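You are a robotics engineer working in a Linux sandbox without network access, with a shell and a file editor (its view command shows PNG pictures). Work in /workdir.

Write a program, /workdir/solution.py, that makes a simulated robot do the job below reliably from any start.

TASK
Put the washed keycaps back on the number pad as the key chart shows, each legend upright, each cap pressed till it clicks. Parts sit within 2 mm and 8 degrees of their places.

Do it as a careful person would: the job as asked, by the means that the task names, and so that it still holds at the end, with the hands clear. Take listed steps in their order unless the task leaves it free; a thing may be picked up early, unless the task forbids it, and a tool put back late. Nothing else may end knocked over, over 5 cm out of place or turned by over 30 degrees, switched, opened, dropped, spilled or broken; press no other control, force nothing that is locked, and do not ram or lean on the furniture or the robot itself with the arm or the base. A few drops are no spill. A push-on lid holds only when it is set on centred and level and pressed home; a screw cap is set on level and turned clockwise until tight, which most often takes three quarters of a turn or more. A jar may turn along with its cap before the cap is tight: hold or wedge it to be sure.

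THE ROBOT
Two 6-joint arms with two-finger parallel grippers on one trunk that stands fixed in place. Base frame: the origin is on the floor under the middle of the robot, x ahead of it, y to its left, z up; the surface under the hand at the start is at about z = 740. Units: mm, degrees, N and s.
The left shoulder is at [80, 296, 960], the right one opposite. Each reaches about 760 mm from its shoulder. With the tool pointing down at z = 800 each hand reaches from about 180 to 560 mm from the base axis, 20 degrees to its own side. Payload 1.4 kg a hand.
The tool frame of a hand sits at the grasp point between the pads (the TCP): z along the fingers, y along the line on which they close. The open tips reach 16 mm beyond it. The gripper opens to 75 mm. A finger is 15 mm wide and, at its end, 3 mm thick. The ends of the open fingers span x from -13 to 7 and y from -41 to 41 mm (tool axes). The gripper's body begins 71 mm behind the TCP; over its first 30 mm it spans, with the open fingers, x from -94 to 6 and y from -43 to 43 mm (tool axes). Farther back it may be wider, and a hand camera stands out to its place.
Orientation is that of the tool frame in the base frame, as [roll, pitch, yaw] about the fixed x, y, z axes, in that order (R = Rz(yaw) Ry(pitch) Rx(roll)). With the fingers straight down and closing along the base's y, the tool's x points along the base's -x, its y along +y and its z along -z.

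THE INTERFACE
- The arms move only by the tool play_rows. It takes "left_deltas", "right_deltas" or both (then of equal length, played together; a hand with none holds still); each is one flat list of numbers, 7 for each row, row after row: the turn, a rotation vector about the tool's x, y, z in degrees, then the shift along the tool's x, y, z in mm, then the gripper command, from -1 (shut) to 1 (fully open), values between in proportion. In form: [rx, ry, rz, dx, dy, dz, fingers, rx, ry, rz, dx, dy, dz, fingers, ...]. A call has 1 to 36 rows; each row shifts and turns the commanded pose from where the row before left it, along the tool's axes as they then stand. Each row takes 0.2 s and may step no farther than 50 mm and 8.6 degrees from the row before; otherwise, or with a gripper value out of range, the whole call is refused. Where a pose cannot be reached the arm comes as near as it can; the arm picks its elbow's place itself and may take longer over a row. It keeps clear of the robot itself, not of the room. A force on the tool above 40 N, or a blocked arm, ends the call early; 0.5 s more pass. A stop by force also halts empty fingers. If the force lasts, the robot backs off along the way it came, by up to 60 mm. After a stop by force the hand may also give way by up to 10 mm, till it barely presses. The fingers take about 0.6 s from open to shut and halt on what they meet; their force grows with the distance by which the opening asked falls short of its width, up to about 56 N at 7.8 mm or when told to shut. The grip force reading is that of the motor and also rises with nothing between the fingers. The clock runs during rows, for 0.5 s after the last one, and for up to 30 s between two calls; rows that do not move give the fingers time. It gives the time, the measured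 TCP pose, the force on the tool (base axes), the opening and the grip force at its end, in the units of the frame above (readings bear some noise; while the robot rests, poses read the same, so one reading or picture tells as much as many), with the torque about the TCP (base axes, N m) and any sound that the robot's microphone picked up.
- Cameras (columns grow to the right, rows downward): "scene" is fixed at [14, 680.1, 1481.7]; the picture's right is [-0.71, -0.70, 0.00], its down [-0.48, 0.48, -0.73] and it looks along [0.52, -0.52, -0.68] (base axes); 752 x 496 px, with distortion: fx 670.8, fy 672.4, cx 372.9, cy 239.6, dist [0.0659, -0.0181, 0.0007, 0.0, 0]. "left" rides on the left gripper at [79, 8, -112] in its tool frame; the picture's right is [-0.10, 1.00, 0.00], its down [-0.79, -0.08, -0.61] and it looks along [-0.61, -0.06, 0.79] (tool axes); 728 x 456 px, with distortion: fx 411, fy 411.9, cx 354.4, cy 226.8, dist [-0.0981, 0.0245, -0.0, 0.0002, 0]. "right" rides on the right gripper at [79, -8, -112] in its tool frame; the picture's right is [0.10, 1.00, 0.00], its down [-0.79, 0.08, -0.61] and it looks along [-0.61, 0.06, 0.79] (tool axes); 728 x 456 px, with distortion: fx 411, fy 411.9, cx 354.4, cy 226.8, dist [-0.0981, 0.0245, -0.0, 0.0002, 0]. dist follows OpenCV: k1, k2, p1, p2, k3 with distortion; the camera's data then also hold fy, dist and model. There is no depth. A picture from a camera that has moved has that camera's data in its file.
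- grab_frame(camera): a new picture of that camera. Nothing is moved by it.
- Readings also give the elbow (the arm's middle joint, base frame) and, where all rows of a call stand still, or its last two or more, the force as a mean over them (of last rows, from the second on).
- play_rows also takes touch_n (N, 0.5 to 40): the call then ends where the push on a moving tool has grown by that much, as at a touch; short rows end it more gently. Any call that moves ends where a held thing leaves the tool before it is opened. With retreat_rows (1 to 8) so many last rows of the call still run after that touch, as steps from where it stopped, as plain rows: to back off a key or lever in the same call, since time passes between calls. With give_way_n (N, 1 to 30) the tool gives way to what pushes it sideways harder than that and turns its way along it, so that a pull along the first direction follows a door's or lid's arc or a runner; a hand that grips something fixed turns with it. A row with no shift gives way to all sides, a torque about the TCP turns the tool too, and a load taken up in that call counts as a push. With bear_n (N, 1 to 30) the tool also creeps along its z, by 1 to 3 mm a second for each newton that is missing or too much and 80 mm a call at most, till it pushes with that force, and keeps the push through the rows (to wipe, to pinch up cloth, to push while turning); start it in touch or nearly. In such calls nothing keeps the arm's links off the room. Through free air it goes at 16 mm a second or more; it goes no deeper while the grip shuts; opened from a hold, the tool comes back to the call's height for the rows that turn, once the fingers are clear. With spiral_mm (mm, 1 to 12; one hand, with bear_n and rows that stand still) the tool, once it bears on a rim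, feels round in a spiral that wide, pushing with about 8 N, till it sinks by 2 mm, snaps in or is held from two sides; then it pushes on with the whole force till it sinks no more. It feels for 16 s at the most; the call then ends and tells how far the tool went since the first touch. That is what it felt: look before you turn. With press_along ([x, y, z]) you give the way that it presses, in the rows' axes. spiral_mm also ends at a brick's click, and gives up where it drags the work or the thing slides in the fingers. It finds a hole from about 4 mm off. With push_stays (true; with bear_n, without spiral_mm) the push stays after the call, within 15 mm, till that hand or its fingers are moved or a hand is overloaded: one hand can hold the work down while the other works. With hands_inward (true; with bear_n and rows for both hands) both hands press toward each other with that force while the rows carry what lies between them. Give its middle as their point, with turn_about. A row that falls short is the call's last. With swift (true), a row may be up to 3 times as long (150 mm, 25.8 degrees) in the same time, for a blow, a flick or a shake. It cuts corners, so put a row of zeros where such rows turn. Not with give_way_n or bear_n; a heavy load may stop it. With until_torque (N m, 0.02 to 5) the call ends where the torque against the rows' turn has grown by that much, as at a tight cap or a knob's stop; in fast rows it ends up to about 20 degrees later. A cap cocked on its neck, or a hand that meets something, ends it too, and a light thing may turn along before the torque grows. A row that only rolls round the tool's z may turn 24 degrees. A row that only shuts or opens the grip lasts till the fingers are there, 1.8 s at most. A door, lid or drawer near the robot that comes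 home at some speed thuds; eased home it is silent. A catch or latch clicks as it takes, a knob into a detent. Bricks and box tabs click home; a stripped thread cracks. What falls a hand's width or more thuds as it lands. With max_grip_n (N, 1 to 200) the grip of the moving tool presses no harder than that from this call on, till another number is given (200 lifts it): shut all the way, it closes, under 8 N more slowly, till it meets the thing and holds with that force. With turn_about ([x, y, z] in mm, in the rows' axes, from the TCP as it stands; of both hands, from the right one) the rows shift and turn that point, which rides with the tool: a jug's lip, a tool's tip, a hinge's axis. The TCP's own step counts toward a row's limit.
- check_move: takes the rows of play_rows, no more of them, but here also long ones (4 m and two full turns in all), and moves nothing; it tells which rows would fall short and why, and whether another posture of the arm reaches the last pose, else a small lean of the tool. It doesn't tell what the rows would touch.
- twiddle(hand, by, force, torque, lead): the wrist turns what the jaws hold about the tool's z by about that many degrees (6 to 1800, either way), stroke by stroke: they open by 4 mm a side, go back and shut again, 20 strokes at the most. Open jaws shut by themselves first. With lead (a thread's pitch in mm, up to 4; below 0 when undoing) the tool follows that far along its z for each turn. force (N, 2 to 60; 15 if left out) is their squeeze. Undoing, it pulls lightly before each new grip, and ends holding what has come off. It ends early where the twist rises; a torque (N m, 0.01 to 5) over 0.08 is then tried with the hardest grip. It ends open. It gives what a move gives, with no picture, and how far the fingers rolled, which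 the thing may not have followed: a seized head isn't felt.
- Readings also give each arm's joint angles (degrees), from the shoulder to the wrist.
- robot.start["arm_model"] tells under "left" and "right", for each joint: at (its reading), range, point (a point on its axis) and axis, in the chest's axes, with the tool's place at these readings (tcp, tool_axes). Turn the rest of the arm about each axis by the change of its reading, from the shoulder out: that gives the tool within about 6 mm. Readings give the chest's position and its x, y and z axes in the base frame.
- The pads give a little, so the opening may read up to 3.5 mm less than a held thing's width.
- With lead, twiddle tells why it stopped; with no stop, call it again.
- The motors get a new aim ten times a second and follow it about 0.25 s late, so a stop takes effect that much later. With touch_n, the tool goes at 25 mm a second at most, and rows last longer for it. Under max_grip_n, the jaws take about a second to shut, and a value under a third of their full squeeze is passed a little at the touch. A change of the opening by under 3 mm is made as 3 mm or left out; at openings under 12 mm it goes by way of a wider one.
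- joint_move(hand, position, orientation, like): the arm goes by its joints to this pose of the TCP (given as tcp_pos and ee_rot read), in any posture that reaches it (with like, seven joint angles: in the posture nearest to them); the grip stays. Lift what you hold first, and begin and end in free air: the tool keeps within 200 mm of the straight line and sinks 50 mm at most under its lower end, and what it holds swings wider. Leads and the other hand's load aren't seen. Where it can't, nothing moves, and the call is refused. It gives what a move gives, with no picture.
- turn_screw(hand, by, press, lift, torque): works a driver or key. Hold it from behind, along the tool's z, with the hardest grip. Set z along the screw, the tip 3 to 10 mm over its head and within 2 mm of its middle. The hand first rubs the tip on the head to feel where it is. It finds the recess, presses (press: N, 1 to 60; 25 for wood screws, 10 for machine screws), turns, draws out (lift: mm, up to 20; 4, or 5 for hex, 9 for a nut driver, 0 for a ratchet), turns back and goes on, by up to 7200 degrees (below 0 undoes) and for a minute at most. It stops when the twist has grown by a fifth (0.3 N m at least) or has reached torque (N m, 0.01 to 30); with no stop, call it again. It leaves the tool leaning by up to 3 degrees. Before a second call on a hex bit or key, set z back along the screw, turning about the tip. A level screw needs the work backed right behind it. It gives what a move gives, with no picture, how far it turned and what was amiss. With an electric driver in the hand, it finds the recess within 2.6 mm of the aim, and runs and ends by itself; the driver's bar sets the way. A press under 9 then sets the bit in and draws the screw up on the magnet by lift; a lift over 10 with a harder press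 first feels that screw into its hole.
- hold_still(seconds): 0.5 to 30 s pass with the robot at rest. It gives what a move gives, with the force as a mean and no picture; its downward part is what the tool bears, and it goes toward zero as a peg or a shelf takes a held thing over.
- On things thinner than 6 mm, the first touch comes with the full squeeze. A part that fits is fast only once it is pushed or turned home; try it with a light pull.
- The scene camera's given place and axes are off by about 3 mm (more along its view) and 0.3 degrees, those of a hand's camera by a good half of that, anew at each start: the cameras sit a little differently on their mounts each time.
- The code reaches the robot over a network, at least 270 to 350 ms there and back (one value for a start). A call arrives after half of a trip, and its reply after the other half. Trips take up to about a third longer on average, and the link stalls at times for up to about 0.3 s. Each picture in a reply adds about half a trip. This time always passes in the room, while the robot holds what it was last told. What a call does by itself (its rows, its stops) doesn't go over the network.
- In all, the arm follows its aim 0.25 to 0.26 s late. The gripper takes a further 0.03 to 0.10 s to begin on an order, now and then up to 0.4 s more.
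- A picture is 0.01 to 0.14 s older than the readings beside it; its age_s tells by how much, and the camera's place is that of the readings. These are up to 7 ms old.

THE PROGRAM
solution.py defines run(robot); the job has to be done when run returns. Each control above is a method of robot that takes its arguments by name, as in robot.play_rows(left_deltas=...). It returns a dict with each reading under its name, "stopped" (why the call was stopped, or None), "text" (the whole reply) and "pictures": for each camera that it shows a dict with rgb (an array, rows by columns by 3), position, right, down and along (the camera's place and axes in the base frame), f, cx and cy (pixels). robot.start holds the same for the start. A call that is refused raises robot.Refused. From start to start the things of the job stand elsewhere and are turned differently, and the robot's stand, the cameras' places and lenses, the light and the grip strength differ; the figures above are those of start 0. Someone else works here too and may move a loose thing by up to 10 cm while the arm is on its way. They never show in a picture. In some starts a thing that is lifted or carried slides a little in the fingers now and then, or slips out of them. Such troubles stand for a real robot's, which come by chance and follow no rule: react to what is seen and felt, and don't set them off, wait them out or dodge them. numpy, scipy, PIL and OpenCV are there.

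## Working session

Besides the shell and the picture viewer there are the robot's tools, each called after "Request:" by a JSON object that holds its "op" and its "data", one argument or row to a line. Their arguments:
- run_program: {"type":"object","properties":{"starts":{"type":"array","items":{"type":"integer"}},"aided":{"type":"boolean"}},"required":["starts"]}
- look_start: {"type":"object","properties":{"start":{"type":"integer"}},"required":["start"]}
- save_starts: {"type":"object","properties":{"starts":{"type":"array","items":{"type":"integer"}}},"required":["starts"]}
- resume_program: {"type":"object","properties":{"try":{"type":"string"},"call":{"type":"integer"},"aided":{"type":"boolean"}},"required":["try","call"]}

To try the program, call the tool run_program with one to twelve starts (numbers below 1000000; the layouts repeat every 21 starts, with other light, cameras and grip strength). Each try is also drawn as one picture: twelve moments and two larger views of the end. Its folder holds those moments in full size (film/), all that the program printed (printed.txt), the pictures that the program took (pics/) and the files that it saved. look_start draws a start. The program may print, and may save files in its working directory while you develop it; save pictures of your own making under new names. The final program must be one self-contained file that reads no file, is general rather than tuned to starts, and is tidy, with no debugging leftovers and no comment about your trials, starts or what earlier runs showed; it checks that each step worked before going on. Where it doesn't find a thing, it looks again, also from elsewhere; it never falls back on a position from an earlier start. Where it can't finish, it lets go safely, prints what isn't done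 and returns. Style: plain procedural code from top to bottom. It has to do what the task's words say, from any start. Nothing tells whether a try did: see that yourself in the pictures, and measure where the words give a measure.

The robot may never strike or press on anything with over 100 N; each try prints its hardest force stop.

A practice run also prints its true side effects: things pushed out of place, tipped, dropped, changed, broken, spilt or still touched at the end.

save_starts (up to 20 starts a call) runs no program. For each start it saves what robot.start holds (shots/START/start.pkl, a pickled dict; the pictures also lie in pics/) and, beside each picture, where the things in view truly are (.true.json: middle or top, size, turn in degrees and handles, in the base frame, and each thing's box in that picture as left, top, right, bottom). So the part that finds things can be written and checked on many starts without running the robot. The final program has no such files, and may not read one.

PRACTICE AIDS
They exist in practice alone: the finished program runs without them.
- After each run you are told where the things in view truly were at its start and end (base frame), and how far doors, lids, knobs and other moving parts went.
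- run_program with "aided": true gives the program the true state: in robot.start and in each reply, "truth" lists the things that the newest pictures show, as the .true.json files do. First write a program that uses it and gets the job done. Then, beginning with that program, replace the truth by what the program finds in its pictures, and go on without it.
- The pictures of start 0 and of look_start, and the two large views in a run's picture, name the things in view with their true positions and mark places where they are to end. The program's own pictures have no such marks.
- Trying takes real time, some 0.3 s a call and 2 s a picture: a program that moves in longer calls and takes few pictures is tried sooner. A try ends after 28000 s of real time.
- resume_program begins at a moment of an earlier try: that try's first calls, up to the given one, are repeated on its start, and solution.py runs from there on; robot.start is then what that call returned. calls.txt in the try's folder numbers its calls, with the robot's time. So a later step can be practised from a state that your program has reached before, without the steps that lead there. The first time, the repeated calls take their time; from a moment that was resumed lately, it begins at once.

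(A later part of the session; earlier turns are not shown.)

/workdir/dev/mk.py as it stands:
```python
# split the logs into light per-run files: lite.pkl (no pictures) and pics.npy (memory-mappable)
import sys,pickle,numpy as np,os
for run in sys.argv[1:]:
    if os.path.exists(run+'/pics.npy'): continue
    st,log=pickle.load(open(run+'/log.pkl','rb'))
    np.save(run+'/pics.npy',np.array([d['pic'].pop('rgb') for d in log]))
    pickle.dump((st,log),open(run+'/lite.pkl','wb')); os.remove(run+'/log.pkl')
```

```bash
cd /workdir && cat src/f_world.py src/g_plan.py
```

```text
# ---------------------------------------------------------------- keeping track of the things

CELL = 2.5
MAP = np.dstack(np.meshgrid(np.arange(50, 950, CELL), np.arange(-600, 750, CELL), TABLE_Z, indexing="ij"))
COARSE = MAP[::6, ::6]


def in_view(picture, points, hidden=None):
    """The share of these points, given in the camera's frame, that the picture shows."""
    shown = np.ones(picture["rgb"].shape[:2]) if hidden is None else ~hidden
    return sampled(picture, shown, points.reshape(1, -1, 3)).mean()


def see_pad(hand, picture, front):
    """Fit the pad where it is expected or, failing that, wherever it is. Gives its pose in the camera's frame."""
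    model, T = pad_model(S.seated), inv(camera_pose(hand)) @ pad_pose()
    good = lambda seen: seen.share > 0.65 and seen.count > 150
    if S.pad_found:
        shown = in_view(picture, apply(T, [seat(key)[:3, 3] for key in KEYS]), outline_mask(picture, joined(front)[0]))
        if shown < 0.3 or T[2, 3] > 420:
            return None
        seen = fit(picture, slid(picture, T, model, front, 30), model, front, (3, 3, 3, 8, 8, 8))
        print("      pad %.2f %d shown %.1f" % (seen.share, seen.count, shown), difference(camera_pose(hand) @ seen.T, pad_pose()))  #DEV
        if good(seen):
            S.doubt[PAD_STATE, PAD_STATE] += np.diag(np.square([0.3, 0.3, 0.15]))
            learn(hand, seen, on_pad=True)
            return seen.T
        if seen.share > 0.55 or seen.points < 300:
            return None
        S.pad_found = False
    seen = search_pad(hand, picture, front)
    print("      search %.2f %d" % (seen.share, seen.count), six(camera_pose(hand) @ seen.T))  #DEV
    if not good(seen):
        return None
    T = camera_pose(hand) @ seen.T
    S.state[PAD_STATE], S.pad_found = (T[0, 3], T[1, 3], yaw_of(T)), True
    S.doubt[PAD_STATE, PAD_STATE] += np.diag(np.square([50, 50, 20]))
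    learn(hand, seen, on_pad=True)
    return seen.T


def add_reading(cap, picture, T, hidden):
    """Read the legend of a cap that stands at T in the camera's frame, if its top is in plain view."""
    face = apply(T, [(x, y, CAP_HEIGHT) for x in (-5, 0, 5) for y in (-5, 0, 5)])
    doubt = read_legend(top_face(picture, T, cap.kind), cap.kind) if in_view(picture, face, hidden) > 0.99 else None
    if doubt is not None:
        total = np.minimum(cap.doubt, 0.75 * UNLIKELY) + doubt
        cap.doubt, cap.read = total - total.min(), True


def lose(cap, T):
    """Forget a cap, and mark the mat around T for a new search."""
    print("   LOSE", getattr(cap, "key", None), T[:3, 3])  #DEV
    S.caps = [other for other in S.caps if other is not cap]
    if cap.read:
        S.unknown[norm(COARSE[..., :2] - T[:2, 3], axis=2) < 130] = 3


def note_cap(hand, picture, seen, hidden):
    """Enter a fitted cap in the list of loose caps."""
    T, distance = camera_pose(hand) @ seen.T, norm(seen.T[:3, 3]) + (0 if seen.whole else 300)
    cap = min(S.caps, key=lambda cap: norm(cap.T[:2, 3] - T[:2, 3]), default=None)
    if cap is not None and norm(cap.T[:2, 3] - T[:2, 3]) < 22:
        twist = wrap(yaw_of(T) - yaw_of(cap.T), 180 if extra_size(cap.kind).any() else 90)
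        if seen.kind != cap.kind or abs(twist) > 20:
            if distance > max(cap.distance, 220):
                return
            S.caps = [other for other in S.caps if other is not cap]
            cap = None
    else:
        cap = None
    if cap is None:
        doubt = np.array([[10.0 * (colour_of(key) != colour_of(seen.kind))] * 4 for key in KEYS])
        cap, twist = SimpleNamespace(T=T, kind=seen.kind, doubt=doubt, read=False, distance=np.inf), 0
        S.caps.append(cap)
    yaw = yaw_of(cap.T) + twist
    if distance < cap.distance + 60 or distance < 220:
        cap.T, cap.distance = flat(*T[:2, 3], yaw), distance
    cap.seen = seen.T @ flat(0, 0, round(wrap(yaw - yaw_of(T)) / 90) * 90, 0)
    if seen.whole:
        add_reading(cap, picture, cap.seen, hidden)


def see_caps(hand, picture, front):
    """Find the loose caps in a picture, and forget those whose places are bare."""
    found, to_camera = find_caps(hand, picture, front), inv(camera_pose(hand))
    hidden = outline_mask(picture, joined(front)[0])
    for cap in S.caps:
        cap.seen, T, model = None, to_camera @ cap.T, cap_model(cap.kind)
        near = [seen for seen in found if norm(seen.T[:3, 3] - T[:3, 3]) < 22]
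        if T[2, 3] > 250 or any(seen.whole for seen in near):
            continue
        if in_view(picture, apply(T, model[0][0, 4:])) > 0.99:
            others = front + [placed(to_camera @ other.T, cap_model(other.kind)) for other in S.caps
                              if other is not cap and norm(other.T - cap.T) < 60]
            seen = fit_cap(picture, slid(picture, T, model, others, 18), cap.kind, others, (1.5, 1.5, 6, 4, 4, 4))
            if seen.share > 0.75 and seen.count > 25:
                seen.whole = True
                found = [other for other in found if not any(other is same for same in near)] + [seen]
    for seen in found:
        if seen.whole and seen.share > 0.75:
            learn(hand, seen)
    for seen in found:
        note_cap(hand, picture, seen, hidden)
    bare, to_camera = ~picture["things"] & ~hidden, inv(camera_pose(hand))
    around = block((0, 0), 7, 4, 0, CAP_HEIGHT)
    for cap in list(S.caps):
        if cap.seen is None and in_view(picture, apply(to_camera @ cap.T, around), ~bare) > 0.95:
            lose(cap, cap.T)
    points = apply(to_camera, MAP)
    S.bare |= (sampled(picture, bare, points) > 0.99) & (points[..., 2] < 600)


def felt_height(hand, cap):
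    """How high on its tapered sides the fingers hold the cap, by how far they have closed."""
    extra = extra_size(cap.kind)[abs(cap.grip[:2, 1]).argmax()]
    return (17.6 + 2 * extra - S.reading[hand + "_width"]) / 0.4


def squared(grip):
    """The grip after the shut fingers have centred the cap and turned its sides parallel to their faces."""
    twist = np.degrees(np.arctan2(-grip[0, 1], grip[1, 1]))
    R, tip = turn((0, 0, -wrap(twist, 90))) @ grip[:3, :3], apply(grip, TIP)
    tip[abs(R[:2, 1]).argmax()] = 0
    return frame(R, tip - R @ TIP)


def see_held(hand, picture, cap, others):
    """Check by its legend that the held cap has not moved; if it has, or is newly gripped, measure how it is held."""
    i, quarter = divmod(cap.doubt.argmin(), 4)
    mark = lambda T: legend_shift(top_face(picture, T, cap.kind), KEYS[i], quarter)
    cap.seen = T = inv(cap.grip @ S.mount[hand])
    if cap.mark is not None and norm(mark(T) - cap.mark) < 0.6:
        print("      held", S.match, "w", S.reading[hand + "_width"])  #DEV
        return
    print("      moved?", mark(T), S.match[0], cap.mark, "tip", apply(cap.grip, TIP), "felt %.1f" % felt_height(hand, cap))  #DEV
    spread = (2.5, 2.5, 2.5, 1.2, 1.2, 1.2) if cap.mark is None else (6, 6, 6, 2, 2, 2)
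    seen = fit_cap(picture, slid(picture, T, cap_model(cap.kind), others, 15), cap.kind, others, spread)
    slope = -seen.T[:3, 2] @ seen.T[:3, 3] / norm(seen.T[:3, 3])
    excess = felt_height(hand, cap) - apply(inv(S.mount[hand] @ seen.T), TIP)[2]
    grip = squared(inv(S.mount[hand] @ farther(seen.T, excess * slope / (slope ** 2 + 0.18))))
    cap.seen = inv(grip @ S.mount[hand])
    print("      REFIT %.2f %d" % (seen.share, seen.count), "turn", six(cap.grip @ S.mount[hand] @ cap.seen)[:3], "tip", apply(inv(S.mount[hand] @ cap.seen), TIP), "excess %.1f" % excess, mark(cap.seen), S.match[0])  #DEV
    if seen.share > 0.7 and abs(excess) < 1.5 and norm(mark(cap.seen)) < 1.2:
        cap.grip, cap.mark = grip, mark(cap.seen)
    else:
        cap.seen = None


def look(hand):
    """Take a picture and bring all that is known up to date."""
    picture = snapshot(hand)
    if S.reading[hand + "_width"] > 70:
        calibrate(hand, picture)
    front = [own_gripper(hand)]
    held = [] if S.held is None else [placed(inv(S.held.grip @ S.mount[hand]), cap_model(S.held.kind))]
    S.pad_seen = see_pad(hand, picture, front + held)
    if S.pad_found:
        T = inv(camera_pose(hand)) @ pad_pose() if S.pad_seen is None else S.pad_seen
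        front.append(placed(T, pad_model(S.seated)))
    if held:
        see_held(hand, picture, S.held, front)
    see_caps(hand, picture, front + held)
    return picture


def name_caps():
    """Give each cap, loose or held, the key that fits best with all the legends read."""
    caps = S.caps + ([] if S.held is None else [S.held])
    for cap in caps:
        cap.key = None
    caps = [cap for cap in caps if cap.read or cap.distance < 420]
    keys = [key for key in KEYS if key not in S.seated]
    if caps and keys:
        doubts = [[cap.doubt[KEYS.index(key)].min() + cap.distance / 200 + 3 * (not cap.read) for key in keys]
                  for cap in caps]
        for i, j in zip(*linear_sum_assignment(doubts)):
            caps[i].key = keys[j]


def upright_turns(cap):
    """The turns about its own axis after which the cap's frame may point to the top of its legend."""
    doubt = cap.doubt[KEYS.index(cap.key)]
    return [90 * quarter for quarter in np.argsort(doubt) if doubt[quarter] < doubt.min() + 6]


def is_sure(cap):
    others = [cap.doubt[i].min() for i, key in enumerate(KEYS) if key != cap.key and key not in S.seated]
    turns = upright_turns(cap)
    return (cap.doubt[KEYS.index(cap.key)].min() + 12 < min(others, default=UNLIKELY)
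            and (len(turns) == 1 or cap.key in ("0", "/", "+")))


# ---------------------------------------------------------------- planning

JOINT_LOW = np.array([-100, -60, 24, -82, 25, -112])
JOINT_HIGH = np.array([100, 112, 165, 82, 155, 112])
TRUNK_X = 205
GRIP_HEIGHT, FIRM_HEIGHT = 9.0, 7.5
WALL = 1000


def cells(points):
    return np.clip(((points[..., :2] - MAP[0, 0, :2]) / CELL).round().astype(int), 0, np.array(MAP.shape[:2]) - 1)


def obstacles(margin, without=None):
    """A map of how high things stand on the table. Wide areas at the back where no mat was seen count as walls."""
    heights, pad = np.zeros(MAP.shape[:2], np.float32), pad_pose()
    unseen = ~S.bare & (MAP[..., 0] > 600) & (norm(MAP - pad[:3, 3], axis=2) > 80)
    walls = cv2.morphologyEx(unseen.astype(np.uint8), cv2.MORPH_OPEN, np.ones((25, 25), np.uint8))
    solids = [apply(cap.T, cap_model(cap.kind)[0][0]) for cap in S.caps if cap is not without]
    solids += [apply(pad, block((5, 0), (63, 47), (63, 47), 0, PLATE_Z)),
               apply(pad, block((0, 0), (48, 38), (48, 38), 0, SEAT_Z + CAP_HEIGHT))]
    for solid in solids:
        cv2.fillConvexPoly(heights, cells(solid[:4])[:, ::-1].astype(np.int32), solid[4, 2] - TABLE_Z)
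    disc = lambda radius: cv2.getStructuringElement(cv2.MORPH_ELLIPSE, (2 * round(radius / CELL) + 1,) * 2)
    return cv2.dilate(heights, disc(margin)), cv2.dilate(walls, disc(12))


def along_edges(solids):
    solids = np.asarray(solids)
    parts = np.linspace(0, 1, 6)[:, None, None, None]
    return (solids[:, EDGES[:, 0]] * parts + solids[:, EDGES[:, 1]] * (1 - parts)).reshape(-1, 3)


def hand_points(hand, opening):
    """Points on the fingers, the gripper's body, the wrist and the camera, in the tool frame."""
    return along_edges([*gripper_model(opening)[0], block((-44, 0), 36, 36, -190, -85),
                        apply(pose(MOUNT[hand]), block((0, 0), 23, 23, -25, 2))])


def clearance(points, room):
    """How far the lowest of these points stays above what is under it. The wall at the back leans away."""
    heights, walls = room
    above = points[:, 2] - TABLE_Z
    if walls[tuple(cells(points - np.outer(above, (0.25, 0, 0))).T)].any():
        return -WALL
    return (above - heights[tuple(cells(points).T)]).min()


def strain(hand, T):
    """How awkward the arm's posture is with the tool at T; infinite where it cannot get there."""
    q = inverse(hand, T)
    if (q > JOINT_LOW - 15).all() and (q < JOINT_HIGH + 15).all():
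        q = joints_for(hand, T)
    if (q < JOINT_LOW).any() or (q > JOINT_HIGH).any() or (forward(hand, q)[0] @ S.mount[hand])[0, 3] < TRUNK_X:
        return np.inf
    return (q[5] / 90) ** 2 + ((q[4] - 90) / 45) ** 2 + (max(55 - q[2], 0) / 12) ** 2 + (max(abs(q[3]) - 60, 0) / 20) ** 2


def wide_opening(cap, turned):
    return 35 + 2 * extra_size(cap.kind)[int(turned % 180 == 0)]


def seating_grips(key):
    """The hands and tilts with which a cap can be set on this key's stem, and the strain of each."""
    grips = {(hand, tilt): strain(hand, pad_pose() @ seat(key) @ grip_pose(tilt, 0, GRIP_HEIGHT)) + abs(tilt - 28) / 10
             for hand in HANDS for tilt in (20, 24, 28, 32, 36)}
    return {grip: cost for grip, cost in grips.items() if cost < np.inf}


def grasps(cap, T, room, choices, direct=True):
    """Those of the choices of hand, turn and tilt by which the cap, standing at T, can be taken; easiest first."""
    found = []
    for (hand, turned, tilt), cost in choices.items():
        grip = flat(0, 0, turned, 0) @ grip_pose(tilt, 0, GRIP_HEIGHT if direct else FIRM_HEIGHT)
        cost += strain(hand, T @ grip)
        points = np.r_[hand_points(hand, wide_opening(cap, turned)), np.linspace(TIP, MOUNT[hand][3:], 20)]
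        if cost < np.inf and clearance(apply(T @ grip, points), room) > 4:
            found.append(SimpleNamespace(cost=cost, hand=hand, turned=turned, tilt=tilt, grip=grip, direct=direct))
    return sorted(found, key=lambda grasp: grasp.cost)


def direct_choices(cap):
    return {(hand, turned, tilt): cost for (hand, tilt), cost in seating_grips(cap.key).items()
            for turned in upright_turns(cap)}


def set_down_place(cap, hand, grip, room):
    """A free place and turn for a cap held with this grip, from which it can best be taken to its stem."""
    seating = seating_grips(cap.key)
    if not seating:
        return np.inf, None
    placer, tilt = min(seating, key=seating.get)
    turned = upright_turns(cap)[0]
    next_grip = flat(0, 0, turned, 0) @ grip_pose(tilt, 0, GRIP_HEIGHT)
    free = cv2.distanceTransform((room[0] == 0).astype(np.uint8), cv2.DIST_L2, 3) * CELL
    spots = [(x, y) for x in range(330, 500, 30) for y in range(-120, 440, 30)]
    way = lambda spot: (norm(spot - cap.T[:2, 3]) + norm(spot - pad_pose()[:2, 3])) / 200
    wide = lambda spot: free[tuple(cells(spot))] - extra_size(cap.kind).max()
    options = []
    for spot in np.array(spots, float):
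        for yaw in range(0, 360, 20) if wide(spot) > 20 else ():
            T = flat(*spot, yaw)
            q, then = inverse(hand, T @ grip), inverse(placer, T @ next_grip)
            if (q > JOINT_LOW + 5).all() and (q < JOINT_HIGH - 5).all():
                beyond = np.maximum(JOINT_LOW + 10 - then, then - JOINT_HIGH + 10).max()
                options.append(((q[5] / 90) ** 2 + (then[5] / 90) ** 2 + (max(60 - min(q[2], then[2]), 0) / 12) ** 2
                                + way(spot) + max(35 - wide(spot), 0) / 8 + (10 if beyond > 0 else 0), T))
    best = np.inf, None
    for cost, T in sorted(options, key=lambda option: option[0])[:150]:
        if cost > best[0]:
            break
        if strain(hand, T @ grip) < np.inf and clearance(apply(T @ grip, hand_points(hand, 54)), room) > 2:
            cost += 0 if grasps(cap, T, room, {(placer, turned, tilt): 0}) else 10
            best = min(best, (cost, T), key=lambda option: option[0])
    return best


def best_grasp(cap):
    """The grasp that takes the cap straight to its stem or, failing that, to a better place on the mat."""
    room = obstacles(4, cap)
    options = grasps(cap, cap.T, room, direct_choices(cap))[:1]
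    if options and options[0].cost < 6:
        return options[0]
    for hand in HANDS:
        for turned in (0, 90, 180, 270):
            choices = {(hand, turned, tilt): 3 + abs(tilt - 22) / 15 for tilt in (4, 12, 20, 28, 35, 41, 45, 48)}
            for grasp in grasps(cap, cap.T, room, choices, False)[:1]:
                grasp.cost += set_down_place(cap, hand, grasp.grip, room)[0]
                options.append(grasp)
    return min((grasp for grasp in options if grasp.cost < np.inf), key=lambda grasp: grasp.cost, default=None)


def way_to(hand, T):
    """Joint angles that lead to a pose over all obstacles, drawing the hand in where the wall is near."""
    ends, (heights, walls) = [S.joints[hand], joints_for(hand, T)], obstacles(14)
    room = np.maximum(heights, CAP_HEIGHT), walls
    points = hand_points(hand, S.opening[hand] or S.reading[hand + "_width"])
    if S.held is not None:
        points = np.r_[points, along_edges(apply(inv(S.held.grip), cap_model(S.held.kind)[0]))]
    for radius in (np.inf, 540, 470, 400):
        stops = list(ends)
        for q in ends:
            tool = pose_at(hand, q)
            out = (tool[:3, 3] - arm_base(hand)) * (1, 1, 0)
            if norm(out) > radius:
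                stops.insert(-1, joints_for(hand, shift(*out * (radius / norm(out) - 1)) @ tool))
        path = stops[:1]
        for start, end in zip(stops, stops[1:]):
            path += eased(start, end, int((abs(end - start) / (4, 4, 5, 5, 6, 7)).max()) + 2)
        gaps = np.array([clearance(apply(pose_at(hand, q), points), room) for q in path])
        if gaps[1:-1].min() > -WALL:
            break
    lifts = maximum_filter1d(np.where(gaps > -WALL, np.maximum(12 - gaps, 0), 0), 5)
    path = [q + (0, lift / forward(hand, q)[1][5, 1], 0, 0, 0, 0) for q, lift in zip(path, lifts)]
    return path + ends[1:]


def go(hand, T):
    renew_aim(hand)
    path = way_to(hand, T)
    play(hand, path)
    print("      went", S.read[hand][:3, 3] - forward(hand, path[-1])[0][:3, 3], S.joints[hand] - path[-1])  #DEV


def travel(hand, T, opening=None):
    """Bring a hand to a pose, with the other one out of the way."""
    for other in set(HANDS) - {hand} - S.parked:
        park(other)
    if opening is not None:
        S.opening[hand] = opening
    go(hand, T)


def over_table(hand, heading, radius, tilt, height):
    return flat(*arm_base(hand)[:2], heading) @ shift(radius, 0, 0) @ grip_pose(tilt, 0, height)


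def park(hand):
    go(hand, over_table(hand, 35 if hand == "left" else -35, 280, 0, 200))
    S.parked.add(hand)
```

```bash
cd /workdir && cat src/h_act.py src/z_dev.py dev/r1.py
```

```text
# ---------------------------------------------------------------- searching the table

def search_area():
    reach = np.min([norm((COARSE - arm_base(hand))[..., :2], axis=2) for hand in HANDS], axis=0)
    return 1.0 * ((reach < 760) & (COARSE[..., 0] > 220) & (abs(COARSE[..., 1] - 80) < 500))


def survey_views():
    """Poses from which to look over the table, and how well each shows each part of it."""
    views = []
    for hand in HANDS:
        picture, mount = S.robot.start["pictures"][hand], pose(MOUNT[hand])
        shown = ~outline_mask(picture, apply(inv(mount), gripper_model(75)[0]), 15)
        shown = np.pad(shown[20:-20, 20:-20], 20)
        for inward in range(-24, 41, 8):
            for radius, tilt in ((280, -15), (400, -5), (485, 14), (500, 28)):
                T = over_table(hand, -inward if hand == "left" else inward, radius, tilt, 115)
                points = apply(inv(T @ mount), COARSE)
                sharpness = np.clip((470 - norm(points, axis=2)) / 200, 0, 1)
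                views.append(SimpleNamespace(hand=hand, T=T, shows=sampled(picture, shown, points) * sharpness))
    return views


def views_in_reach():
    return [view for view in S.views if strain(view.hand, view.T) < np.inf]


def look_from(view):
    travel(view.hand, view.T, 75)
    look(view.hand)
    S.unknown *= 1 - 0.85 * view.shows


def look_at(hand, place):
    """Look from where this hand sees a place on the table best."""
    near = norm(COARSE[..., :2] - place, axis=2) < 90
    look_from(max((view for view in views_in_reach() if view.hand == hand), key=lambda view: view.shows[near].sum()))


def explore():
    """Look where most is still unknown; False if no view would show much."""
    def worth(view):
        return (view.shows * S.unknown).sum() * (0.6 if view.hand in S.parked else 1)

    view = max(views_in_reach(), key=lambda view: worth(view) / (1 + norm(view.T[:3, 3] - S.read[view.hand][:3, 3]) / 800))
    print("EXPLORE", view.hand, view.T[:3, 3], "worth %.0f" % worth(view), "caps", len(S.caps))  #DEV
    if worth(view) < 12:
        return False
    look_from(view)
    return True


def find_pad():
    """Look for the pad: first where it was last seen, or else in the middle of the table."""
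    place = pad_pose()[:2, 3] if S.state[PAD_STATE].any() else COARSE[S.unknown > 0][:, :2].mean(0)
    look_at("left", place)
    S.unknown[norm(COARSE[..., :2] - place, axis=2) < 200] += 0 if S.pad_found else 1
    while not S.pad_found and explore():
        pass


def survey():
    """Find the pad with both hands' cameras, and then all the caps."""
    find_pad()
    if S.pad_found:
        look_at("right", pad_pose()[:2, 3])
    while sum(cap.distance < 450 for cap in S.caps) < len(KEYS) and explore():
        pass


# ---------------------------------------------------------------- handling a cap

def holding(hand):
    """Is the cap still between the fingers? If not, lift them clear and have it looked for."""
    if S.held is not None and S.reading[hand + "_width"] < 9:
        print("   DROPPED", S.held.key, true_of_key(S.held.key))  #DEV
        lose(S.held, tool_pose(hand))
        S.held = None
        rise(hand, 25)
    return S.held is not None


def is_listed(cap):
    return any(other is cap for other in S.caps)


def hover_over(cap):
    """Look at a cap from just above until it is clear how to take it. Gives that grasp."""
    grasp = best_grasp(cap)
    for _ in range(3):
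        if grasp is None:
            return None
        print("  hover", cap.key, grasp.hand, grasp.turned, grasp.tilt, "cost %.1f" % grasp.cost, cap.T[:2, 3], "yaw %.0f" % yaw_of(cap.T))  #DEV
        travel(grasp.hand, shift(0, 0, 32) @ cap.T @ grasp.grip, wide_opening(cap, grasp.turned))
        key, turns = cap.key, upright_turns(cap)
        look(grasp.hand)
        if is_listed(cap) and cap.seen is None:
            lose(cap, cap.T)
        name_caps()
        if not is_listed(cap) or cap.key != key:
            return None
        choice = {(grasp.hand, grasp.turned, grasp.tilt): 0}
        if set(turns) == set(upright_turns(cap)) and grasps(cap, cap.T, obstacles(3, cap), choice, grasp.direct):
            return grasp
        grasp = best_grasp(cap)
    return None


def is_held_high(cap):
    """Is the cap held level and so high on its sides that the fingers will fit between the keys?"""
    ahead, aside, height = apply(cap.grip, TIP)
    return cap.seen is not None and 7.8 < height < 10.2 and abs(ahead + aside) < 3 and abs(cap.grip[2, 1]) < 0.1


def pick(cap):
    """Take a cap from the mat. Gives the hand that holds it."""
    grasp = hover_over(cap)
    if grasp is None:
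        return None
    hand, along, lift, excess = grasp.hand, flat(0, 0, grasp.turned, 0), 0, 0
    opening, height = wide_opening(cap, grasp.turned), apply(grasp.grip, TIP)[2]
    for attempt in range(7):
        reach(hand, shift(0, 0, lift - excess) @ cap.T @ grasp.grip, 9, (1.3, 1.5, 0.6))
        look(hand)
        if not is_listed(cap) or cap.seen is None:
            break
        lift = np.clip((camera_pose(hand) @ cap.seen)[2, 3] - TABLE_Z, -4, 4)
        tip = apply(inv(S.mount[hand] @ cap.seen @ along), TIP)
        twist = wrap(yaw_of(inv(cap.T @ along) @ tool_pose(hand)) - 180)
        print("  at cap", tip, "twist %.1f lift %.1f" % (twist, lift))  #DEV
        miss = np.r_[tip - (0, 0, height - excess), twist] / (2, 2.2, 0.9 if grasp.direct else 1.7, 4)
        if abs(miss).max() > 1 + 0.1 * attempt:
            continue
        send(hand, [0], max_grip_n=25)
        if S.reading[hand + "_width"] > 9:
            R = (inv(cap.T @ along) @ tool_pose(hand))[:3, :3]
            cap.grip, cap.mark = squared(along @ frame(R, tip - R @ TIP)), None
            print("  GRIP h %.1f felt %.1f" % (tip[2], felt_height(hand, cap)), S.reading[hand + "_finger_force"])  #DEV
            see_held(hand, snapshot(hand), cap, [own_gripper(hand)])
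            if attempt > 4 or (is_held_high(cap) if grasp.direct else felt_height(hand, cap) < 10):
                S.caps, S.held = [other for other in S.caps if other is not cap], cap
                break
            excess = np.clip(0.7 * (felt_height(hand, cap) - tip[2]), -1.5, 1.5)
        send(hand, [opening])
    rise(hand, 22)
    return hand if holding(hand) else None


def let_go(hand, opening):
    ease_off(hand)
    send(hand, [opening])
    S.held = None
    rise(hand, 30)


def set_down(hand):
    """Stand the held cap on a free place of the mat, turned so that it can be taken to its stem."""
    cap = S.held
    cap.T = tool_pose(hand) @ inv(cap.grip)
    for attempt in range(3):
        place = set_down_place(cap, hand, cap.grip, obstacles(4))[1]
        if place is None:
            place = flat(*cap.T[:2, 3], yaw_of(cap.T))
        print("  set down", cap.key, hand, place[:2, 3], "yaw %.0f" % yaw_of(place))  #DEV
        travel(hand, shift(0, 0, 22) @ place @ cap.grip)
        if not holding(hand):
            return
        look(hand)
        if all(norm((other.T - place)[:2, 3]) > 30 for other in S.caps):
            break
    T = place @ cap.grip
    lower(hand, T, 6)
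    if holding(hand):
        let_go(hand, S.reading[hand + "_width"] + 18)
        cap.T, cap.distance = place, 200
        S.caps.append(cap)


def can_seat(hand):
    """If the held cap is known for sure and held so that this hand can seat it, turn its frame upright."""
    cap = S.held
    if cap.key is None or not is_held_high(cap) or not is_sure(cap) or not S.pad_found:
        return False
    for turned in upright_turns(cap):
        grip = flat(0, 0, -turned, 0) @ cap.grip
        if abs(wrap(yaw_of(grip) - 180)) < 20 and strain(hand, pad_pose() @ seat(cap.key) @ grip) < np.inf:
            cap.grip, cap.doubt = grip, np.roll(cap.doubt, -turned // 90, axis=1)
            cap.mark = turn((0, 0, -turned))[:2, :2] @ cap.mark
            return True
    return False


def off_seat(hand):
    """Look, and tell how the held cap is turned and shifted from its seat."""
    look(hand)
    if S.pad_seen is None:
        return None
    off = six(inv(S.held.grip @ S.mount[hand] @ S.pad_seen @ seat(S.held.key)))
    print("  off seat", off, "F", S.reading[hand + "_force"], true_of_key(S.held.key))  #DEV
    return off


def takes_stem(hand):
    """Under a light push, has the held cap sunk as deep as only its socket allows? Distance is hard to see."""
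    known = S.state, S.doubt.copy()
    off = off_seat(hand)
    S.state, S.doubt = known
    if off is None:
        return False
    ray = inv(S.pad_seen @ seat(S.held.key))[:3, 3]
    ray, miss = ray / norm(ray), off[3:] + (0, 0, 2.1)
    return abs(miss @ ray) < 3 and norm(np.cross(miss, ray)) < 1.3


def click(hand):
    """Press harder and harder until a click is heard."""
    for force in (14, 20, 27):
        if "snap" in push(hand, force):
            print("  clicked at", force)  #DEV
            return True
        if S.reading["stopped"]:
            break
    return False


def seat_cap(hand):
    """Set the held cap on its stem and press it till it clicks. The cap stays in the hand if it misses the stem."""
    cap = S.held
    above = lambda height: pad_pose() @ shift(-0.2, 0, height) @ seat(cap.key) @ cap.grip
    travel(hand, above(25))
    if holding(hand):
        look(hand)
    for attempt in range(7):
        if not holding(hand) or not can_seat(hand):
            return
        reach(hand, above(16), 7, (0.8, 0.7, 2))
        off = off_seat(hand) if holding(hand) else None
        if off is None or cap.seen is None or norm(off[3:5] + (0.2, 0)) > 1.1 + 0.12 * attempt or norm(off[:3]) > 4 + 0.3 * attempt:
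            continue
        clicked = "snap" in lower(hand, above(0), 7)
        if clicked or holding(hand) and takes_stem(hand):
            clicked = clicked or click(hand)
            if holding(hand):
                let_go(hand, S.reading[hand + "_width"] + 3.3)
            S.seated |= {cap.key} if clicked else set()
            sits = sits_on_stem(hand, cap.key)
            print("  SEATED", cap.key, sits, "clicked", clicked, S.match, true_of_key(cap.key))  #DEV
            if sits and not clicked:
                press_from_above(cap.key)
            return
        print("  NOT SEATED")  #DEV
        if holding(hand):
            ease_off(hand)
            rise(hand, 24)


def sits_on_stem(hand, key):
    """Look: does the key's legend stand upright in its place on the pad?"""
    picture = look(hand)
    if S.pad_seen is None:
        return False
    return norm(legend_shift(top_face(picture, S.pad_seen @ shift(0, 0, 0.5) @ seat(key), key), key)) < 2


def press_from_above(key):
    """Click a cap that sits loosely on its stem, with the tips of the shut fingers."""
    grips = seating_grips(key)
    hand, tilt = min(grips, key=grips.get)
    above = lambda height: pad_pose() @ seat(key) @ grip_pose(tilt, 0, CAP_HEIGHT + height)
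    S.seated.add(key)
    travel(hand, above(22), 0)
    for _ in range(2):
        look(hand)
        reach(hand, above(8), 7, (1.2, 1.2, 2))
    clicked = "snap" in lower(hand, above(0), 7) or click(hand)
    print("  PRESSED", key, clicked)  #DEV
    ease_off(hand)
    rise(hand, 30)


# ---------------------------------------------------------------- the job

ORDER = ("-", "*", "/", "Num", "+", "9", "8", "7", "6", "5", "4", "Enter", "3", "2", "1", ".", "0")


def next_cap():
    """The first cap in order that can be taken, searching for those that are missing."""
    for key in ORDER:
        while key not in S.seated:
            name_caps()
            cap = next((cap for cap in S.caps if cap.key == key), None)
            if cap is not None and S.misses[key] < 8 and best_grasp(cap) is not None:
                return cap
            print("  no cap or grasp for", key, cap and cap.T[:2, 3])  #DEV
            if not explore():
                break
    return None


def work():
    searches = 0
    while len(S.seated) < len(KEYS) and searches < 2:
        checkpoint()  #DEV
        if not S.pad_found:
            find_pad()
        cap = next_cap() if S.pad_found else None
        if cap is None:
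            S.unknown, searches = search_area(), searches + 1
            continue
        S.misses[cap.key] += 1
        print("CAP", cap.key, "time %.0f" % S.reading["time_s"], true_of_key(cap.key))  #DEV
        hand = pick(cap)
        if hand is not None and can_seat(hand):
            seat_cap(hand)
        if S.held is not None:
            set_down(hand)
        if len(S.seated) >= STOP_AFTER:  #DEV
            break  #DEV


DEBUG = True
import pickle, time, copy
np.set_printoptions(precision=2, suppress=True, linewidth=200)
LOG = []
WALL_TIME = {}
T0 = time.time()
class Counter:
    def __init__(self, robot, n=0, start=None):
        self.r, self.n, self.Refused, self.truth = robot, n, robot.Refused, robot.start.get("truth")
        self.start = dict(start or {}, **robot.start)
        if start: self.start.update({k: start[k] for k in ("arm_model", "chest position", "pictures")})
    def __getattr__(self, name):
        def call(**k):
            self.n += 1
            if self.n > MAX_CALLS: raise RuntimeError('too many calls')
            t0 = time.time(); r = getattr(self.r, name)(**k); WALL_TIME[name] = WALL_TIME.get(name, 0) + np.array([1, time.time() - t0])
            if r.get("truth"): self.truth = r["truth"]
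            return r
        return call
def true_of(word):
    return [(t["name"][:-7], t.get("centre"), t.get("yaw"), {k: v for k, v in t.items() if k not in ("name", "centre", "yaw", "size", "box")}) for t in S.robot.truth or [] if word in t["name"]]
def trace(hand, n):
    r = S.reading
    extra = [l for l in r["text"].split("\n") if not l.startswith(("left", "right", "chest", "time_s"))]
    print("   #%d t %.0f %s %2d rows p" % (S.robot.n, r["time_s"], hand[0], n), r[hand + "_tcp_pos"], "aim-q", S.aim_joints[hand] - S.joints[hand], "F", r[hand + "_force"], "w", r[hand + "_width"], r[hand + "_finger_force"], extra or "", flush=True)
def keep(hand, picture, reply, tag=""):
    picture["n"] = len(LOG)
    LOG.append(dict(h=hand, pic=dict(reply["pictures"][hand], marks=picture.setdefault("marks", [])), call=S.robot.n, truth=reply.get("truth"), tag=tag, r={k: v for k, v in S.reading.items() if k not in ("pictures", "truth")}, state=S.state.copy(), mount=S.mount[hand].copy(), aim=dict(S.aim_joints), seated=set(S.seated), read=S.read[hand], q=S.joints[hand]))
def plain_start():
    return {k: v for k, v in S.robot.start.items() if k not in ("truth",)}
def dump():
    pickle.dump((plain_start(), LOG), open("log.pkl", "wb"))
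def checkpoint():
    d = {k: v for k, v in vars(S).items() if k != "robot"}
    d["reading"] = {k: v for k, v in S.reading.items() if k not in ("pictures", "truth")}
    d.pop("views", None)
    pickle.dump((plain_start() if not getattr(S, "saved", 0) else None, d), open("ck%d.pkl" % S.robot.n, "wb")); S.saved = S.robot.n if not getattr(S, "saved", 0) else S.saved
    print("checkpoint", S.robot.n, "wall %.0f cpu %.0f" % (time.time() - T0, time.process_time()), WALL_TIME, flush=True)
def restore(robot, folder, n):
    start, d = pickle.load(open("/workdir/runs/%s/ck%d.pkl" % (folder, n), "rb"))
    start = start or pickle.load(open("/workdir/runs/%s/ck%d.pkl" % (folder, d["saved"]), "rb"))[0]
    vars(S).update(d)
    S.robot = Counter(robot, n, start); S.views = survey_views(); S.saved = 0
import builtins
OUT = None
def print(*a, **k):
    global OUT
    if not hasattr(getattr(S, "robot", None), "n"):
        return builtins.print(*a, **k)
    OUT = OUT or open("out.txt", "w")
    k.pop("flush", None)
    builtins.print(*a, **k, file=OUT, flush=True)
np.set_printoptions(legacy="1.25")
STOP_AFTER = 99
MAX_CALLS = 850
NAMES = dict(zip("0123456789", "zero one two three four five six seven eight nine".split()), **{"Num": "num", "/": "slash", "*": "star", "-": "minus", "+": "plus", "Enter": "enter", ".": "point"})
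def true_of_key(key):
    return [(t["centre"], t["yaw"], t["tilt"], t["foot_top_z"]) for t in S.robot.truth or [] if "keycap" in t["name"] and (NAMES.get(key, "?") in t["name"] or key == "." and "dot" in t["name"])]
def restore_at(robot, folder, n):
    import glob, re
    k = max(x for x in (int(re.findall(r"ck(\d+)", f)[0]) for f in glob.glob("/workdir/runs/%s/ck*.pkl" % folder)) if x <= n)
    restore(robot, folder, k); S.robot.n = n
    if k < n:
        take_reading(robot.start); S.fresh = {h: 0 for h in HANDS}
        S.aim, S.aim_joints = dict(S.read), dict(S.joints)
        S.opening = {h: 0 if S.reading[h + "_finger_force"] > 3 else S.reading[h + "_width"] for h in HANDS}
        S.parked = {h for h in S.parked if S.read[h][2, 3] > 900}
STOP_AFTER = 99
def run(robot):
    try:
        begin(Counter(robot))
        for hand in HANDS:
            calibrate(hand, developed(robot.start["pictures"][hand]))
        survey()
        work()
        for hand in HANDS:
            if hand not in S.parked: park(hand)
    finally:
        dump()
```

```bash
cd /workdir && cat dev/off.py dev/p2.py dev/s3.py; ls dev runs | head -150
```

```text
import pickle,sys,time,json,numpy as np,cv2
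from types import SimpleNamespace as NS
from lib import *
from e0 import hcat,vcat,kname as _k
def kname(n):
    k=_k(n);return {'num':'Num','enter':'Enter'}.get(k,k)
def load_start(s):
    d=pickle.load(open(f'/workdir/shots/{s}/start.pkl','rb'));begin(NS(start=d));S.seated=set();return d
def truth(s):
    th={}
    for c in ['scene','left','right']:
        for t in json.load(open(f'/workdir/shots/{s}/pics/000_{c}.true.json'))['things']:
            if t['name'].endswith('keycap'):th[kname(t['name'])]=t
    return th
def fl(p):
    p=developed(p);p.pop('marks',None);return p
def marks(p,sc=2,box=None,gamma=1):
    im=cv2.resize((255*np.clip(p['rgb'][:,:,::-1]/255,0,1)**gamma).astype('u1'),None,fx=sc,fy=sc,interpolation=cv2.INTER_CUBIC)
    for u,g in p.get('marks',[]):
        for a,o in zip(((u+.5)*sc-.5).round().astype(int),g):cv2.circle(im,tuple(a),0 if sc<3 else 1,(0,255,255) if o else (255,0,255),-1)
    if box is not None:im=im[int(box[1]*sc):int(box[3]*sc),int(box[0]*sc):int(box[2]*sc)]
    return im
def load_run(run):
    import os
    if not os.path.exists(f'/workdir/runs/{run}/pics.npy'): os.system(f'python3 /workdir/dev/mk.py /workdir/runs/{run}')
    st,log=pickle.load(open(f'/workdir/runs/{run}/lite.pkl','rb'));P=np.load(f'/workdir/runs/{run}/pics.npy',mmap_mode='r')
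    for i,d in enumerate(log):d['pic']['rgb']=P[i]
    begin(NS(start=st));return log
def use(d):
    h=d['h'];S.reading=d['r'];S.state=d['state'].copy();S.mount[h]=d['mount'];S.read[h]=d['read'];S.joints[h]=d['q'];S.seated=set(d['seated']);return h,fl(d['pic'])
import lib
def replay(d):
    h=d['h'];S.reading=d['r'];S.opening[h]=d['r'][h+'_width']
    def snap(h,tag=''):
        take_pose(h,d['read'],d['q']);return fl(d['pic'])
    lib.snapshot=snap;return look(h)
def quiet():lib.print=lambda *a,**k:None
def all_truth(log):
    th={}
    for d in log:
        for t in d['truth'] or []:
            if 'keycap' in t['name']:th.setdefault(kname(t['name']),t)
    return th
def load_ck(run,n):
    import glob,re
    ns=sorted(int(re.findall(r'ck(\d+)',f)[0]) for f in glob.glob(f'/workdir/runs/{run}/ck*.pkl'))
    k=max(x for x in ns if x<=n)
    vars(S).update(pickle.load(open(f'/workdir/runs/{run}/ck{k}.pkl','rb'))[1]);return k
import sys; sys.path.insert(0,'dev')
from off import *
ims=[]
for run,n,xy in [('028_start0',700,(273,6)),('028_start1',600,(693,-151)),('028_start4',700,(687,328)),('028_start9',600,(632,4)),('028_start11',700,(701,334)),('028_start6',508,(625,62)),('028_start5',200,(572,139)),('028_start7',700,(744,-96))]:
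    log=load_run(run);load_ck(run,n);name_caps()
    cap=min(S.caps,key=lambda c:norm(c.T[:2,3]-xy));room=obstacles(4,cap)
    print(run,cap.key,cap.T[:2,3],'yaw %.0f'%yaw_of(cap.T),cap.read,'%.0f'%cap.distance,'pad',S.state[PAD_STATE])
    for hand in HANDS:
        d=(cap.T[:3,3]-arm_base(hand))[:2];rad=np.degrees(np.arctan2(d[1],d[0]))
        if norm(d)>720: continue
        print(' ',hand,'r %.0f'%norm(d),'radial turned %.0f'%wrap(rad-yaw_of(cap.T)))
        for tilt in (-20,-8,4,20,28,35,41,45,48):
            s=''
            for off in range(-90,91,10):
                T=flat(*cap.T[:2,3],rad+off)@grip_pose(tilt,0,7.5)
                if strain(hand,T)==np.inf: s+='.';continue
                pts=np.r_[hand_points(hand,38),np.linspace(TIP,MOUNT[hand][3:],20)];c=clearance(apply(T,pts),room)
                s+='W' if c<-500 else 'x' if c<=4 else 'O'
            if s.strip('.'):print('    %3d'%tilt,s)
    im=np.dstack([S.bare*90,S.bare*90+room[0]*4,room[1]*200]).clip(0,255).astype('u1')
    cv2.circle(im,tuple(int(v) for v in cells(cap.T[:3,3])[::-1]),4,(255,255,255),-1)
    ims.append(im[::-1,::-1][20:310,60:460].copy())
cv2.imwrite('dev/v.png',vcat([hcat(ims[i:i+4]) for i in (0,4)]))
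import sys,re
for d in sys.argv[1:]:
    out=[];ex=0
    for l in open(d+'/out.txt'):
        if l.startswith('EXPLORE'): ex+=1;continue
        t=None
        if l.startswith('CAP'):
            m=re.search(r'\(\[(.*?)\], (\S+), (\S+),',l); t='\n%s %s'%(l.split()[1],(m.group(1).replace('.0','').replace(' ','')+'/t'+m.group(3)) if m else '')
        elif 'hover' in l: t='hv(%s,%s,%s)'%(l.split()[2][0],l.split()[3],l.split()[4])
        elif 'GRIP h' in l: t='G%s/%s'%(l.split()[2],l.split()[4])
        elif 'at cap' in l: t='a'
        elif 'REFIT' in l: t='R'
        elif 'clicked at' in l: t=None if '14' in l else 'c'+l.split()[-1]
        elif 'PRESSED' in l: t='PRESS'+l.split()[-1][0]
        elif 'set down' in l: t='DOWN'
        elif 'off seat' in l: t='o'
        elif 'NOT SEATED' in l: t='NOT'
        elif 'SEATED' in l: t='OK' if l.count('True')==2 else 'OK?'+''.join(w[0] for w in l.split() if w in ('True','False'))
        elif 'DROPPED' in l: t='DROPPED'+''.join(re.findall(r'\(\[.*?\], \S+, \S+,',l)).replace('.0','').replace(' ','')
        elif 'LOSE' in l: t='lose'
        elif 'SURPRISE' in l: t='!'
        elif 'search' in l: t='search'
        elif 'stopped' in l: t='STOP'
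        elif 'out of reach' in l: t='SHORT'
        if t:
            if ex: out.append('E%d'%ex);ex=0
            out.append(t)
    s=' '.join(out)
    s=re.sub(r'( \S+)\1{2,}',lambda m:'%s*%d'%(m.group(1),len(m.group(0))//len(m.group(1))),s)
    s=re.sub(r'\n(\S+) \S* hv\(\w,\d+,\d+\)( a| a a)? G\S+ R( o|\*\d)* OK (?=\n|$)',r'[\1] ',s+' ');s=re.sub(r'\n(\S+) \S* hv\(\w,\d+,\d+\)( a| a a)? G\S+ R DOWN (?=\n|\[)',r'(\1) ',s)
    print('==',d,s)
dev:
Ts.pkl
W.pkl
a1.py
a2.py
a3.py
a4.py
a5.py
a6.py
b1.py
b2.py
b3.py
b4.py
b5.py
b6.py
b7.py
b8.py
base0.py
blobsA.pkl
blobsA.pkl.out
blobsB.pkl
blobsB.pkl.out
build.sh
c1.py
c2.py
c3.py
det.pkl
e0.py
ex.py
f1.py
f2.py
f3.py
faces.pkl
fing.pkl
g0.py
g1.py
g2.py
g3.py
g4.py
g5.py
g6.py
g7.py
g8.py
k1.py
k2.py
k3.py
k4.py
k5.py
kin0.py
l1.py
l2.py
l3.py
l4.py
leg.pkl
lib.py
m.pkl
m0.png
m1.png
m1.py
m14.png
m15.png
means.pkl
mk.py
mkb.py
mont.py
mt3.png
off.py
p1.py
p2.py
p3.py
p4.py
pad.pkl
plot.py
plotlib.py
q.pkl
q1.py
q2.py
q3.py
q4.py
q5.py
q6.py
q7.py
q8.py
r1.py
r2.py
ref.pkl
s1.py
s2.png
s2.py
s3.py
s4.py
s5.py
s7.png
sh.py
solution_023.py
src_023
src_028
sum.py
t1.py
t2.py
t3.py
t4.py
t5.py
t6.py
t7.py
v.png
v2.png
w1.py
x.py
x1.py
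x2.py
x3.py
x4.py
x5.py
x6.py
x7.py
x8.py
xl.py

runs:
002_start1
003_start0
004_start0
005_start0
006_start0
006_start1
007_start0
008_start0
009_start0
010_start0
011_start0
012_start0
013_start0
014_start14
014_start15
014_start3
015_start14
015_start15
015_start3
015_start7
016_start1
017_start1
018_start1
018_start3
019_start1
020_start1
021_start1
021_start2
022_start1
023_start1
```

```bash
cd /workdir && cat dev/x.py; ls runs | tail -32 | tr '\n' ' '; grep -h -A14 "GRIP h" runs/031_start0/out.txt | cut -c1-200 | head -60; cat dev/c2.py | head -40
```

```text
MAX_CALLS = 300
def run(robot):
    try:
        begin(Counter(robot))
        for hand in HANDS:
            calibrate(hand, developed(robot.start["pictures"][hand]))
        survey()
        done = set()
        for n in range(40):
            name_caps()
            caps = [c for c in S.caps if c.key and c.key not in done and c.read and c.key != "." and grasps(c, c.T, obstacles(4, c), direct_choices(c))]
            if not caps:
                done = set(); continue
            cap = caps[0]; done.add(cap.key)
            print("CAP", cap.key, "time %.0f" % S.reading["time_s"], true_of_key(cap.key))
            hand = pick(cap)
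            if hand is None: continue
            send(hand, [0], max_grip_n=4)
            if can_seat(hand):
                travel(hand, pad_pose() @ shift(-0.2, 0, 25) @ seat(cap.key) @ cap.grip)
                if not holding(hand): continue
                look(hand)
            set_down(hand)
            if S.robot.n > 265: break
    finally:
        dump()
023_start1 023_start2 023_start4 023_start5 023_start6 023_start8 024_start5 025_start1 026_start2 027_start8 028_start0 028_start1 028_start10 028_start11 028_start12 028_start2 028_start3 028_start4 028_start5 028_start6 028_start7 028_start9 029_start0 030_start0 031_start0 031_start10 031_start11 031_start13 031_start16 031_start19 031_start4 031_start7   GRIP h 8.7 felt 8.8 21.2
      moved? [ 1.25 -0.25] 0.92264825 None tip [-0.24  0.    8.71] felt 8.8
      REFIT 0.88 46 turn [0.93 0.38 0.  ] tip [-0.71  0.    8.65] excess 0.3 [0.75 0.  ] 0.9341923
   #28 t 71 l  8 rows p [406.2, 123.1, 787.8] aim-q [-0.02 -0.08  0.22  0.07 -0.01  0.01] F [-0.4, 0.0, -0.5] w 14.1 21.2 
   #29 t 73 l  1 rows p [406.4, 122.9, 787.8] aim-q [-0.   -0.02  0.13  0.25  0.05  0.09] F [2.1, -1.3, -0.2] w 14.5 8.0 
   #30 t 78 l 23 rows p [553.4, 116.6, 819.9] aim-q [-0.02  0.29 -0.63 -0.13  0.14 -0.13] F [-2.6, 0.2, 0.4] w 14.5 8.1 
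      went [-3.41  0.55 -1.21] [ 0.02 -0.29  0.63  0.13 -0.14  0.13]
      pad 0.92 905 shown 0.6 [-0.59 -0.24  0.03  0.57  0.28  0.61]
      held (0.9563362, array([0.5, 0. ])) w 14.5
  set down - left [450.  60.] yaw -40
   #32 t 83 l 14 rows p [440.1, 54.3, 791.9] aim-q [ 0.02 -0.21 -0.45 -0.15  0.03 -0.03] F [-0.1, 0.0, -1.5] w 14.5 7.9 
      went [-3.64  2.16 -4.07] [-0.02  0.21  0.45  0.15 -0.03  0.03]
      pad 0.87 865 shown 0.8 [-0.34 -0.25 -0.   -4.48  1.31  0.87]
      held (0.9080242, array([0.5, 0. ])) w 14.5
   #34 t 87 l 11 rows p [441.8, 52.7, 773.4] aim-q [-0.08  2.13  0.03 -0.9  -0.05 -0.06] F [-2.3, 2.0, 6.0] w 14.5 7.4 
--
  GRIP h 8.9 felt 8.3 21.0
      moved? [ 0.  -1.5] 0.90147865 None tip [ 0.   -0.25  8.87] felt 8.3
      REFIT 1.00 48 turn [-0.17  0.23  0.  ] tip [ 0.   -0.35  8.31] excess -0.2 [ 0.   -0.75] 0.91637063
   #45 t 108 l  8 rows p [541.6, 312.3, 794.7] aim-q [ 0.04 -0.31  0.07  0.26  0.04 -0.04] F [2.0, 0.4, -0.8] w 14.3 21.5 
   #46 t 109 l  1 rows p [541.6, 312.2, 794.7] aim-q [ 0.02 -0.3   0.07  0.26  0.03 -0.05] F [-0.2, -0.6, -0.2] w 14.7 7.6 
   #47 t 112 l 12 rows p [501.6, 136.5, 821.5] aim-q [-0.03  0.04 -0.22  0.27 -0.17  0.14] F [-1.0, -0.5, -0.6] w 14.7 8.1 
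      went [-0.07  0.4  -0.46] [ 0.03 -0.04  0.22 -0.27  0.17 -0.14]
      pad 0.94 1001 shown 0.9 [-0.17 -0.05  0.09  0.15 -0.88 -0.42]
      held (0.91030717, array([0.5, 0. ])) w 14.7
  set down 3 left [420. 150.] yaw -20
   #49 t 117 l 11 rows p [414.9, 144.5, 792.9] aim-q [ 0.2  -0.28  0.01 -0.23  0.11  0.06] F [-0.9, 0.6, 0.1] w 14.7 8.1 
      went [-1.15  1.58 -2.07] [-0.2   0.28 -0.01  0.23 -0.11 -0.06]
      pad 0.82 339 shown 0.6 [-0.18 -0.03 -0.03 -1.48 -0.06 -0.84]
      held (0.9204973, array([0.5, 0. ])) w 14.7
   #51 t 121 l 11 rows p [415.2, 144.4, 770.5] aim-q [-0.01  2.39 -0.2  -1.33 -0.05 -0.04] F [-4.7, 1.8, 9.0] w 14.7 8.0 
--
  GRIP h 8.6 felt 9.3 23.2
      moved? [1. 0.] 0.825525 None tip [0.68 0.   8.58] felt 9.3
      REFIT 0.98 59 turn [ 0.84  0.62 -0.01] tip [-0.21 -0.    8.83] excess 1.1 [0.5 0. ] 0.81952554
   #66 t 156 l  8 rows p [513.4, 240.1, 786.4] aim-q [ 0.   -0.49  0.2   0.07 -0.01  0.01] F [4.2, -0.9, -0.3] w 13.9 22.5 
   #67 t 157 l  1 rows p [513.3, 240.2, 786.4] aim-q [ 0.01 -0.46  0.15  0.09 -0.01  0.02] F [4.0, -1.1, -0.6] w 14.3 8.2 
   #68 t 163 l 24 rows p [491.8, 115.6, 821.7] aim-q [ 0.02 -0.24  0.34 -0.36 -0.06 -0.02] F [-1.1, -0.1, 1.0] w 14.3 7.9 
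      went [ 0.23  0.26 -0.65] [-0.02  0.24 -0.34  0.36  0.06  0.02]
      pad 0.89 823 shown 0.9 [-0.31 -0.07 -0.04 -0.16 -1.04 -0.47]
      held (0.8085604, array([0.25, 0.  ])) w 14.3
  set down Enter left [390.  90.] yaw -40
   #70 t 168 l 14 rows p [380.7, 82.9, 794.7] aim-q [ 0.12 -0.16  0.03 -0.19 -0.05 -0.14] F [2.2, -0.8, 0.3] w 14.3 7.8 
      went [-0.37  1.21 -1.16] [-0.12  0.16 -0.03  0.19  0.05  0.14]
      pad 0.82 671 shown 1.0 [-0.32 -0.05  0.06 -1.29  0.93 -0.98]
      held (0.7522975, array([0.25, 0.  ])) w 14.3
   #72 t 172 l 11 rows p [379.2, 83.3, 772.1] aim-q [-0.08  2.56 -0.12 -1.85 -0.03 -0.01] F [-5.5, 3.8, 10.7] w 14.3 7.9 
--
  GRIP h 9.9 felt 9.8 22.3
      moved? [-0.25 -1.5 ] 0.86198705 None tip [0.   1.8  9.89] felt 9.8
      REFIT 0.89 42 turn [ 0.03 -1.69 -0.  ] tip [-0.    2.16  9.64] excess 0.3 [-0.25 -0.75] 0.887098
   #90 t 204 l  8 rows p [509.3, 34.9, 792.0] aim-q [ 0.   -0.7   0.1  -0.18  0.02  0.06] F [2.7, -1.6, -0.9] w 13.7 22.3 
   #91 t 205 l  1 rows p [509.2, 34.9, 791.9] aim-q [ 0.02 -0.74  0.18 -0.28  0.11  0.1 ] F [-0.1, -0.4, -1.0] w 14.1 7.7 
   #92 t 209 l 20 rows p [496.9, 155.2, 821.3] aim-q [-0.   -0.23 -0.14 -0.17  0.03 -0.04] F [-0.4, 0.0, -0.9] w 14.1 7.9 
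      went [-2.04  0.51 -2.76] [ 0.    0.23  0.14  0.17 -0.03  0.04]
      pad 0.89 915 shown 0.8 [-0.07 -0.08  0.18  0.65  0.36 -0.42]
      held (0.897333, array([ 0.75, -0.25])) w 14.1
  set down 2 left [480. 240.] yaw 0
   #94 t 213 l  8 rows p [474.9, 238.9, 794.5] aim-q [ 0.07 -0.05 -0.22 -0.11 -0.05 -0.13] F [-2.6, 0.3, -0.6] w 14.1 8.1 
      went [-2.01  0.8  -1.59] [-0.07  0.05  0.22  0.11  0.05  0.13]
import sys; sys.path.insert(0,'dev')
from off import *
import lib;lib.DEBUG=False
B=pickle.load(open(sys.argv[1],'rb'));R=[]
for b in B:
    if b['dist']>340: continue
    f=[fit_patch(b['pic'],b['cam'],b['patch'],b['hidden'],b['front'],r) for r in (UPRIGHT,ON_SIDE,ON_TOP)]
    leg=read_legend(top_face(b['pic'],f[0].T,f[0].kind),f[0].kind) is not None
    R.append(dict(run=b['run'],call=b['call'],key=b['key'],t=b['t'],dist=b['dist'],elev=b['elev'],leg=leg,f=[(x.share,x.overlap,x.kind,six(b['cam']@x.T),yaw_of(b['cam']@x.T),x.count) for x in f]))
pickle.dump(R,open(sys.argv[1]+'.out','wb'))
```

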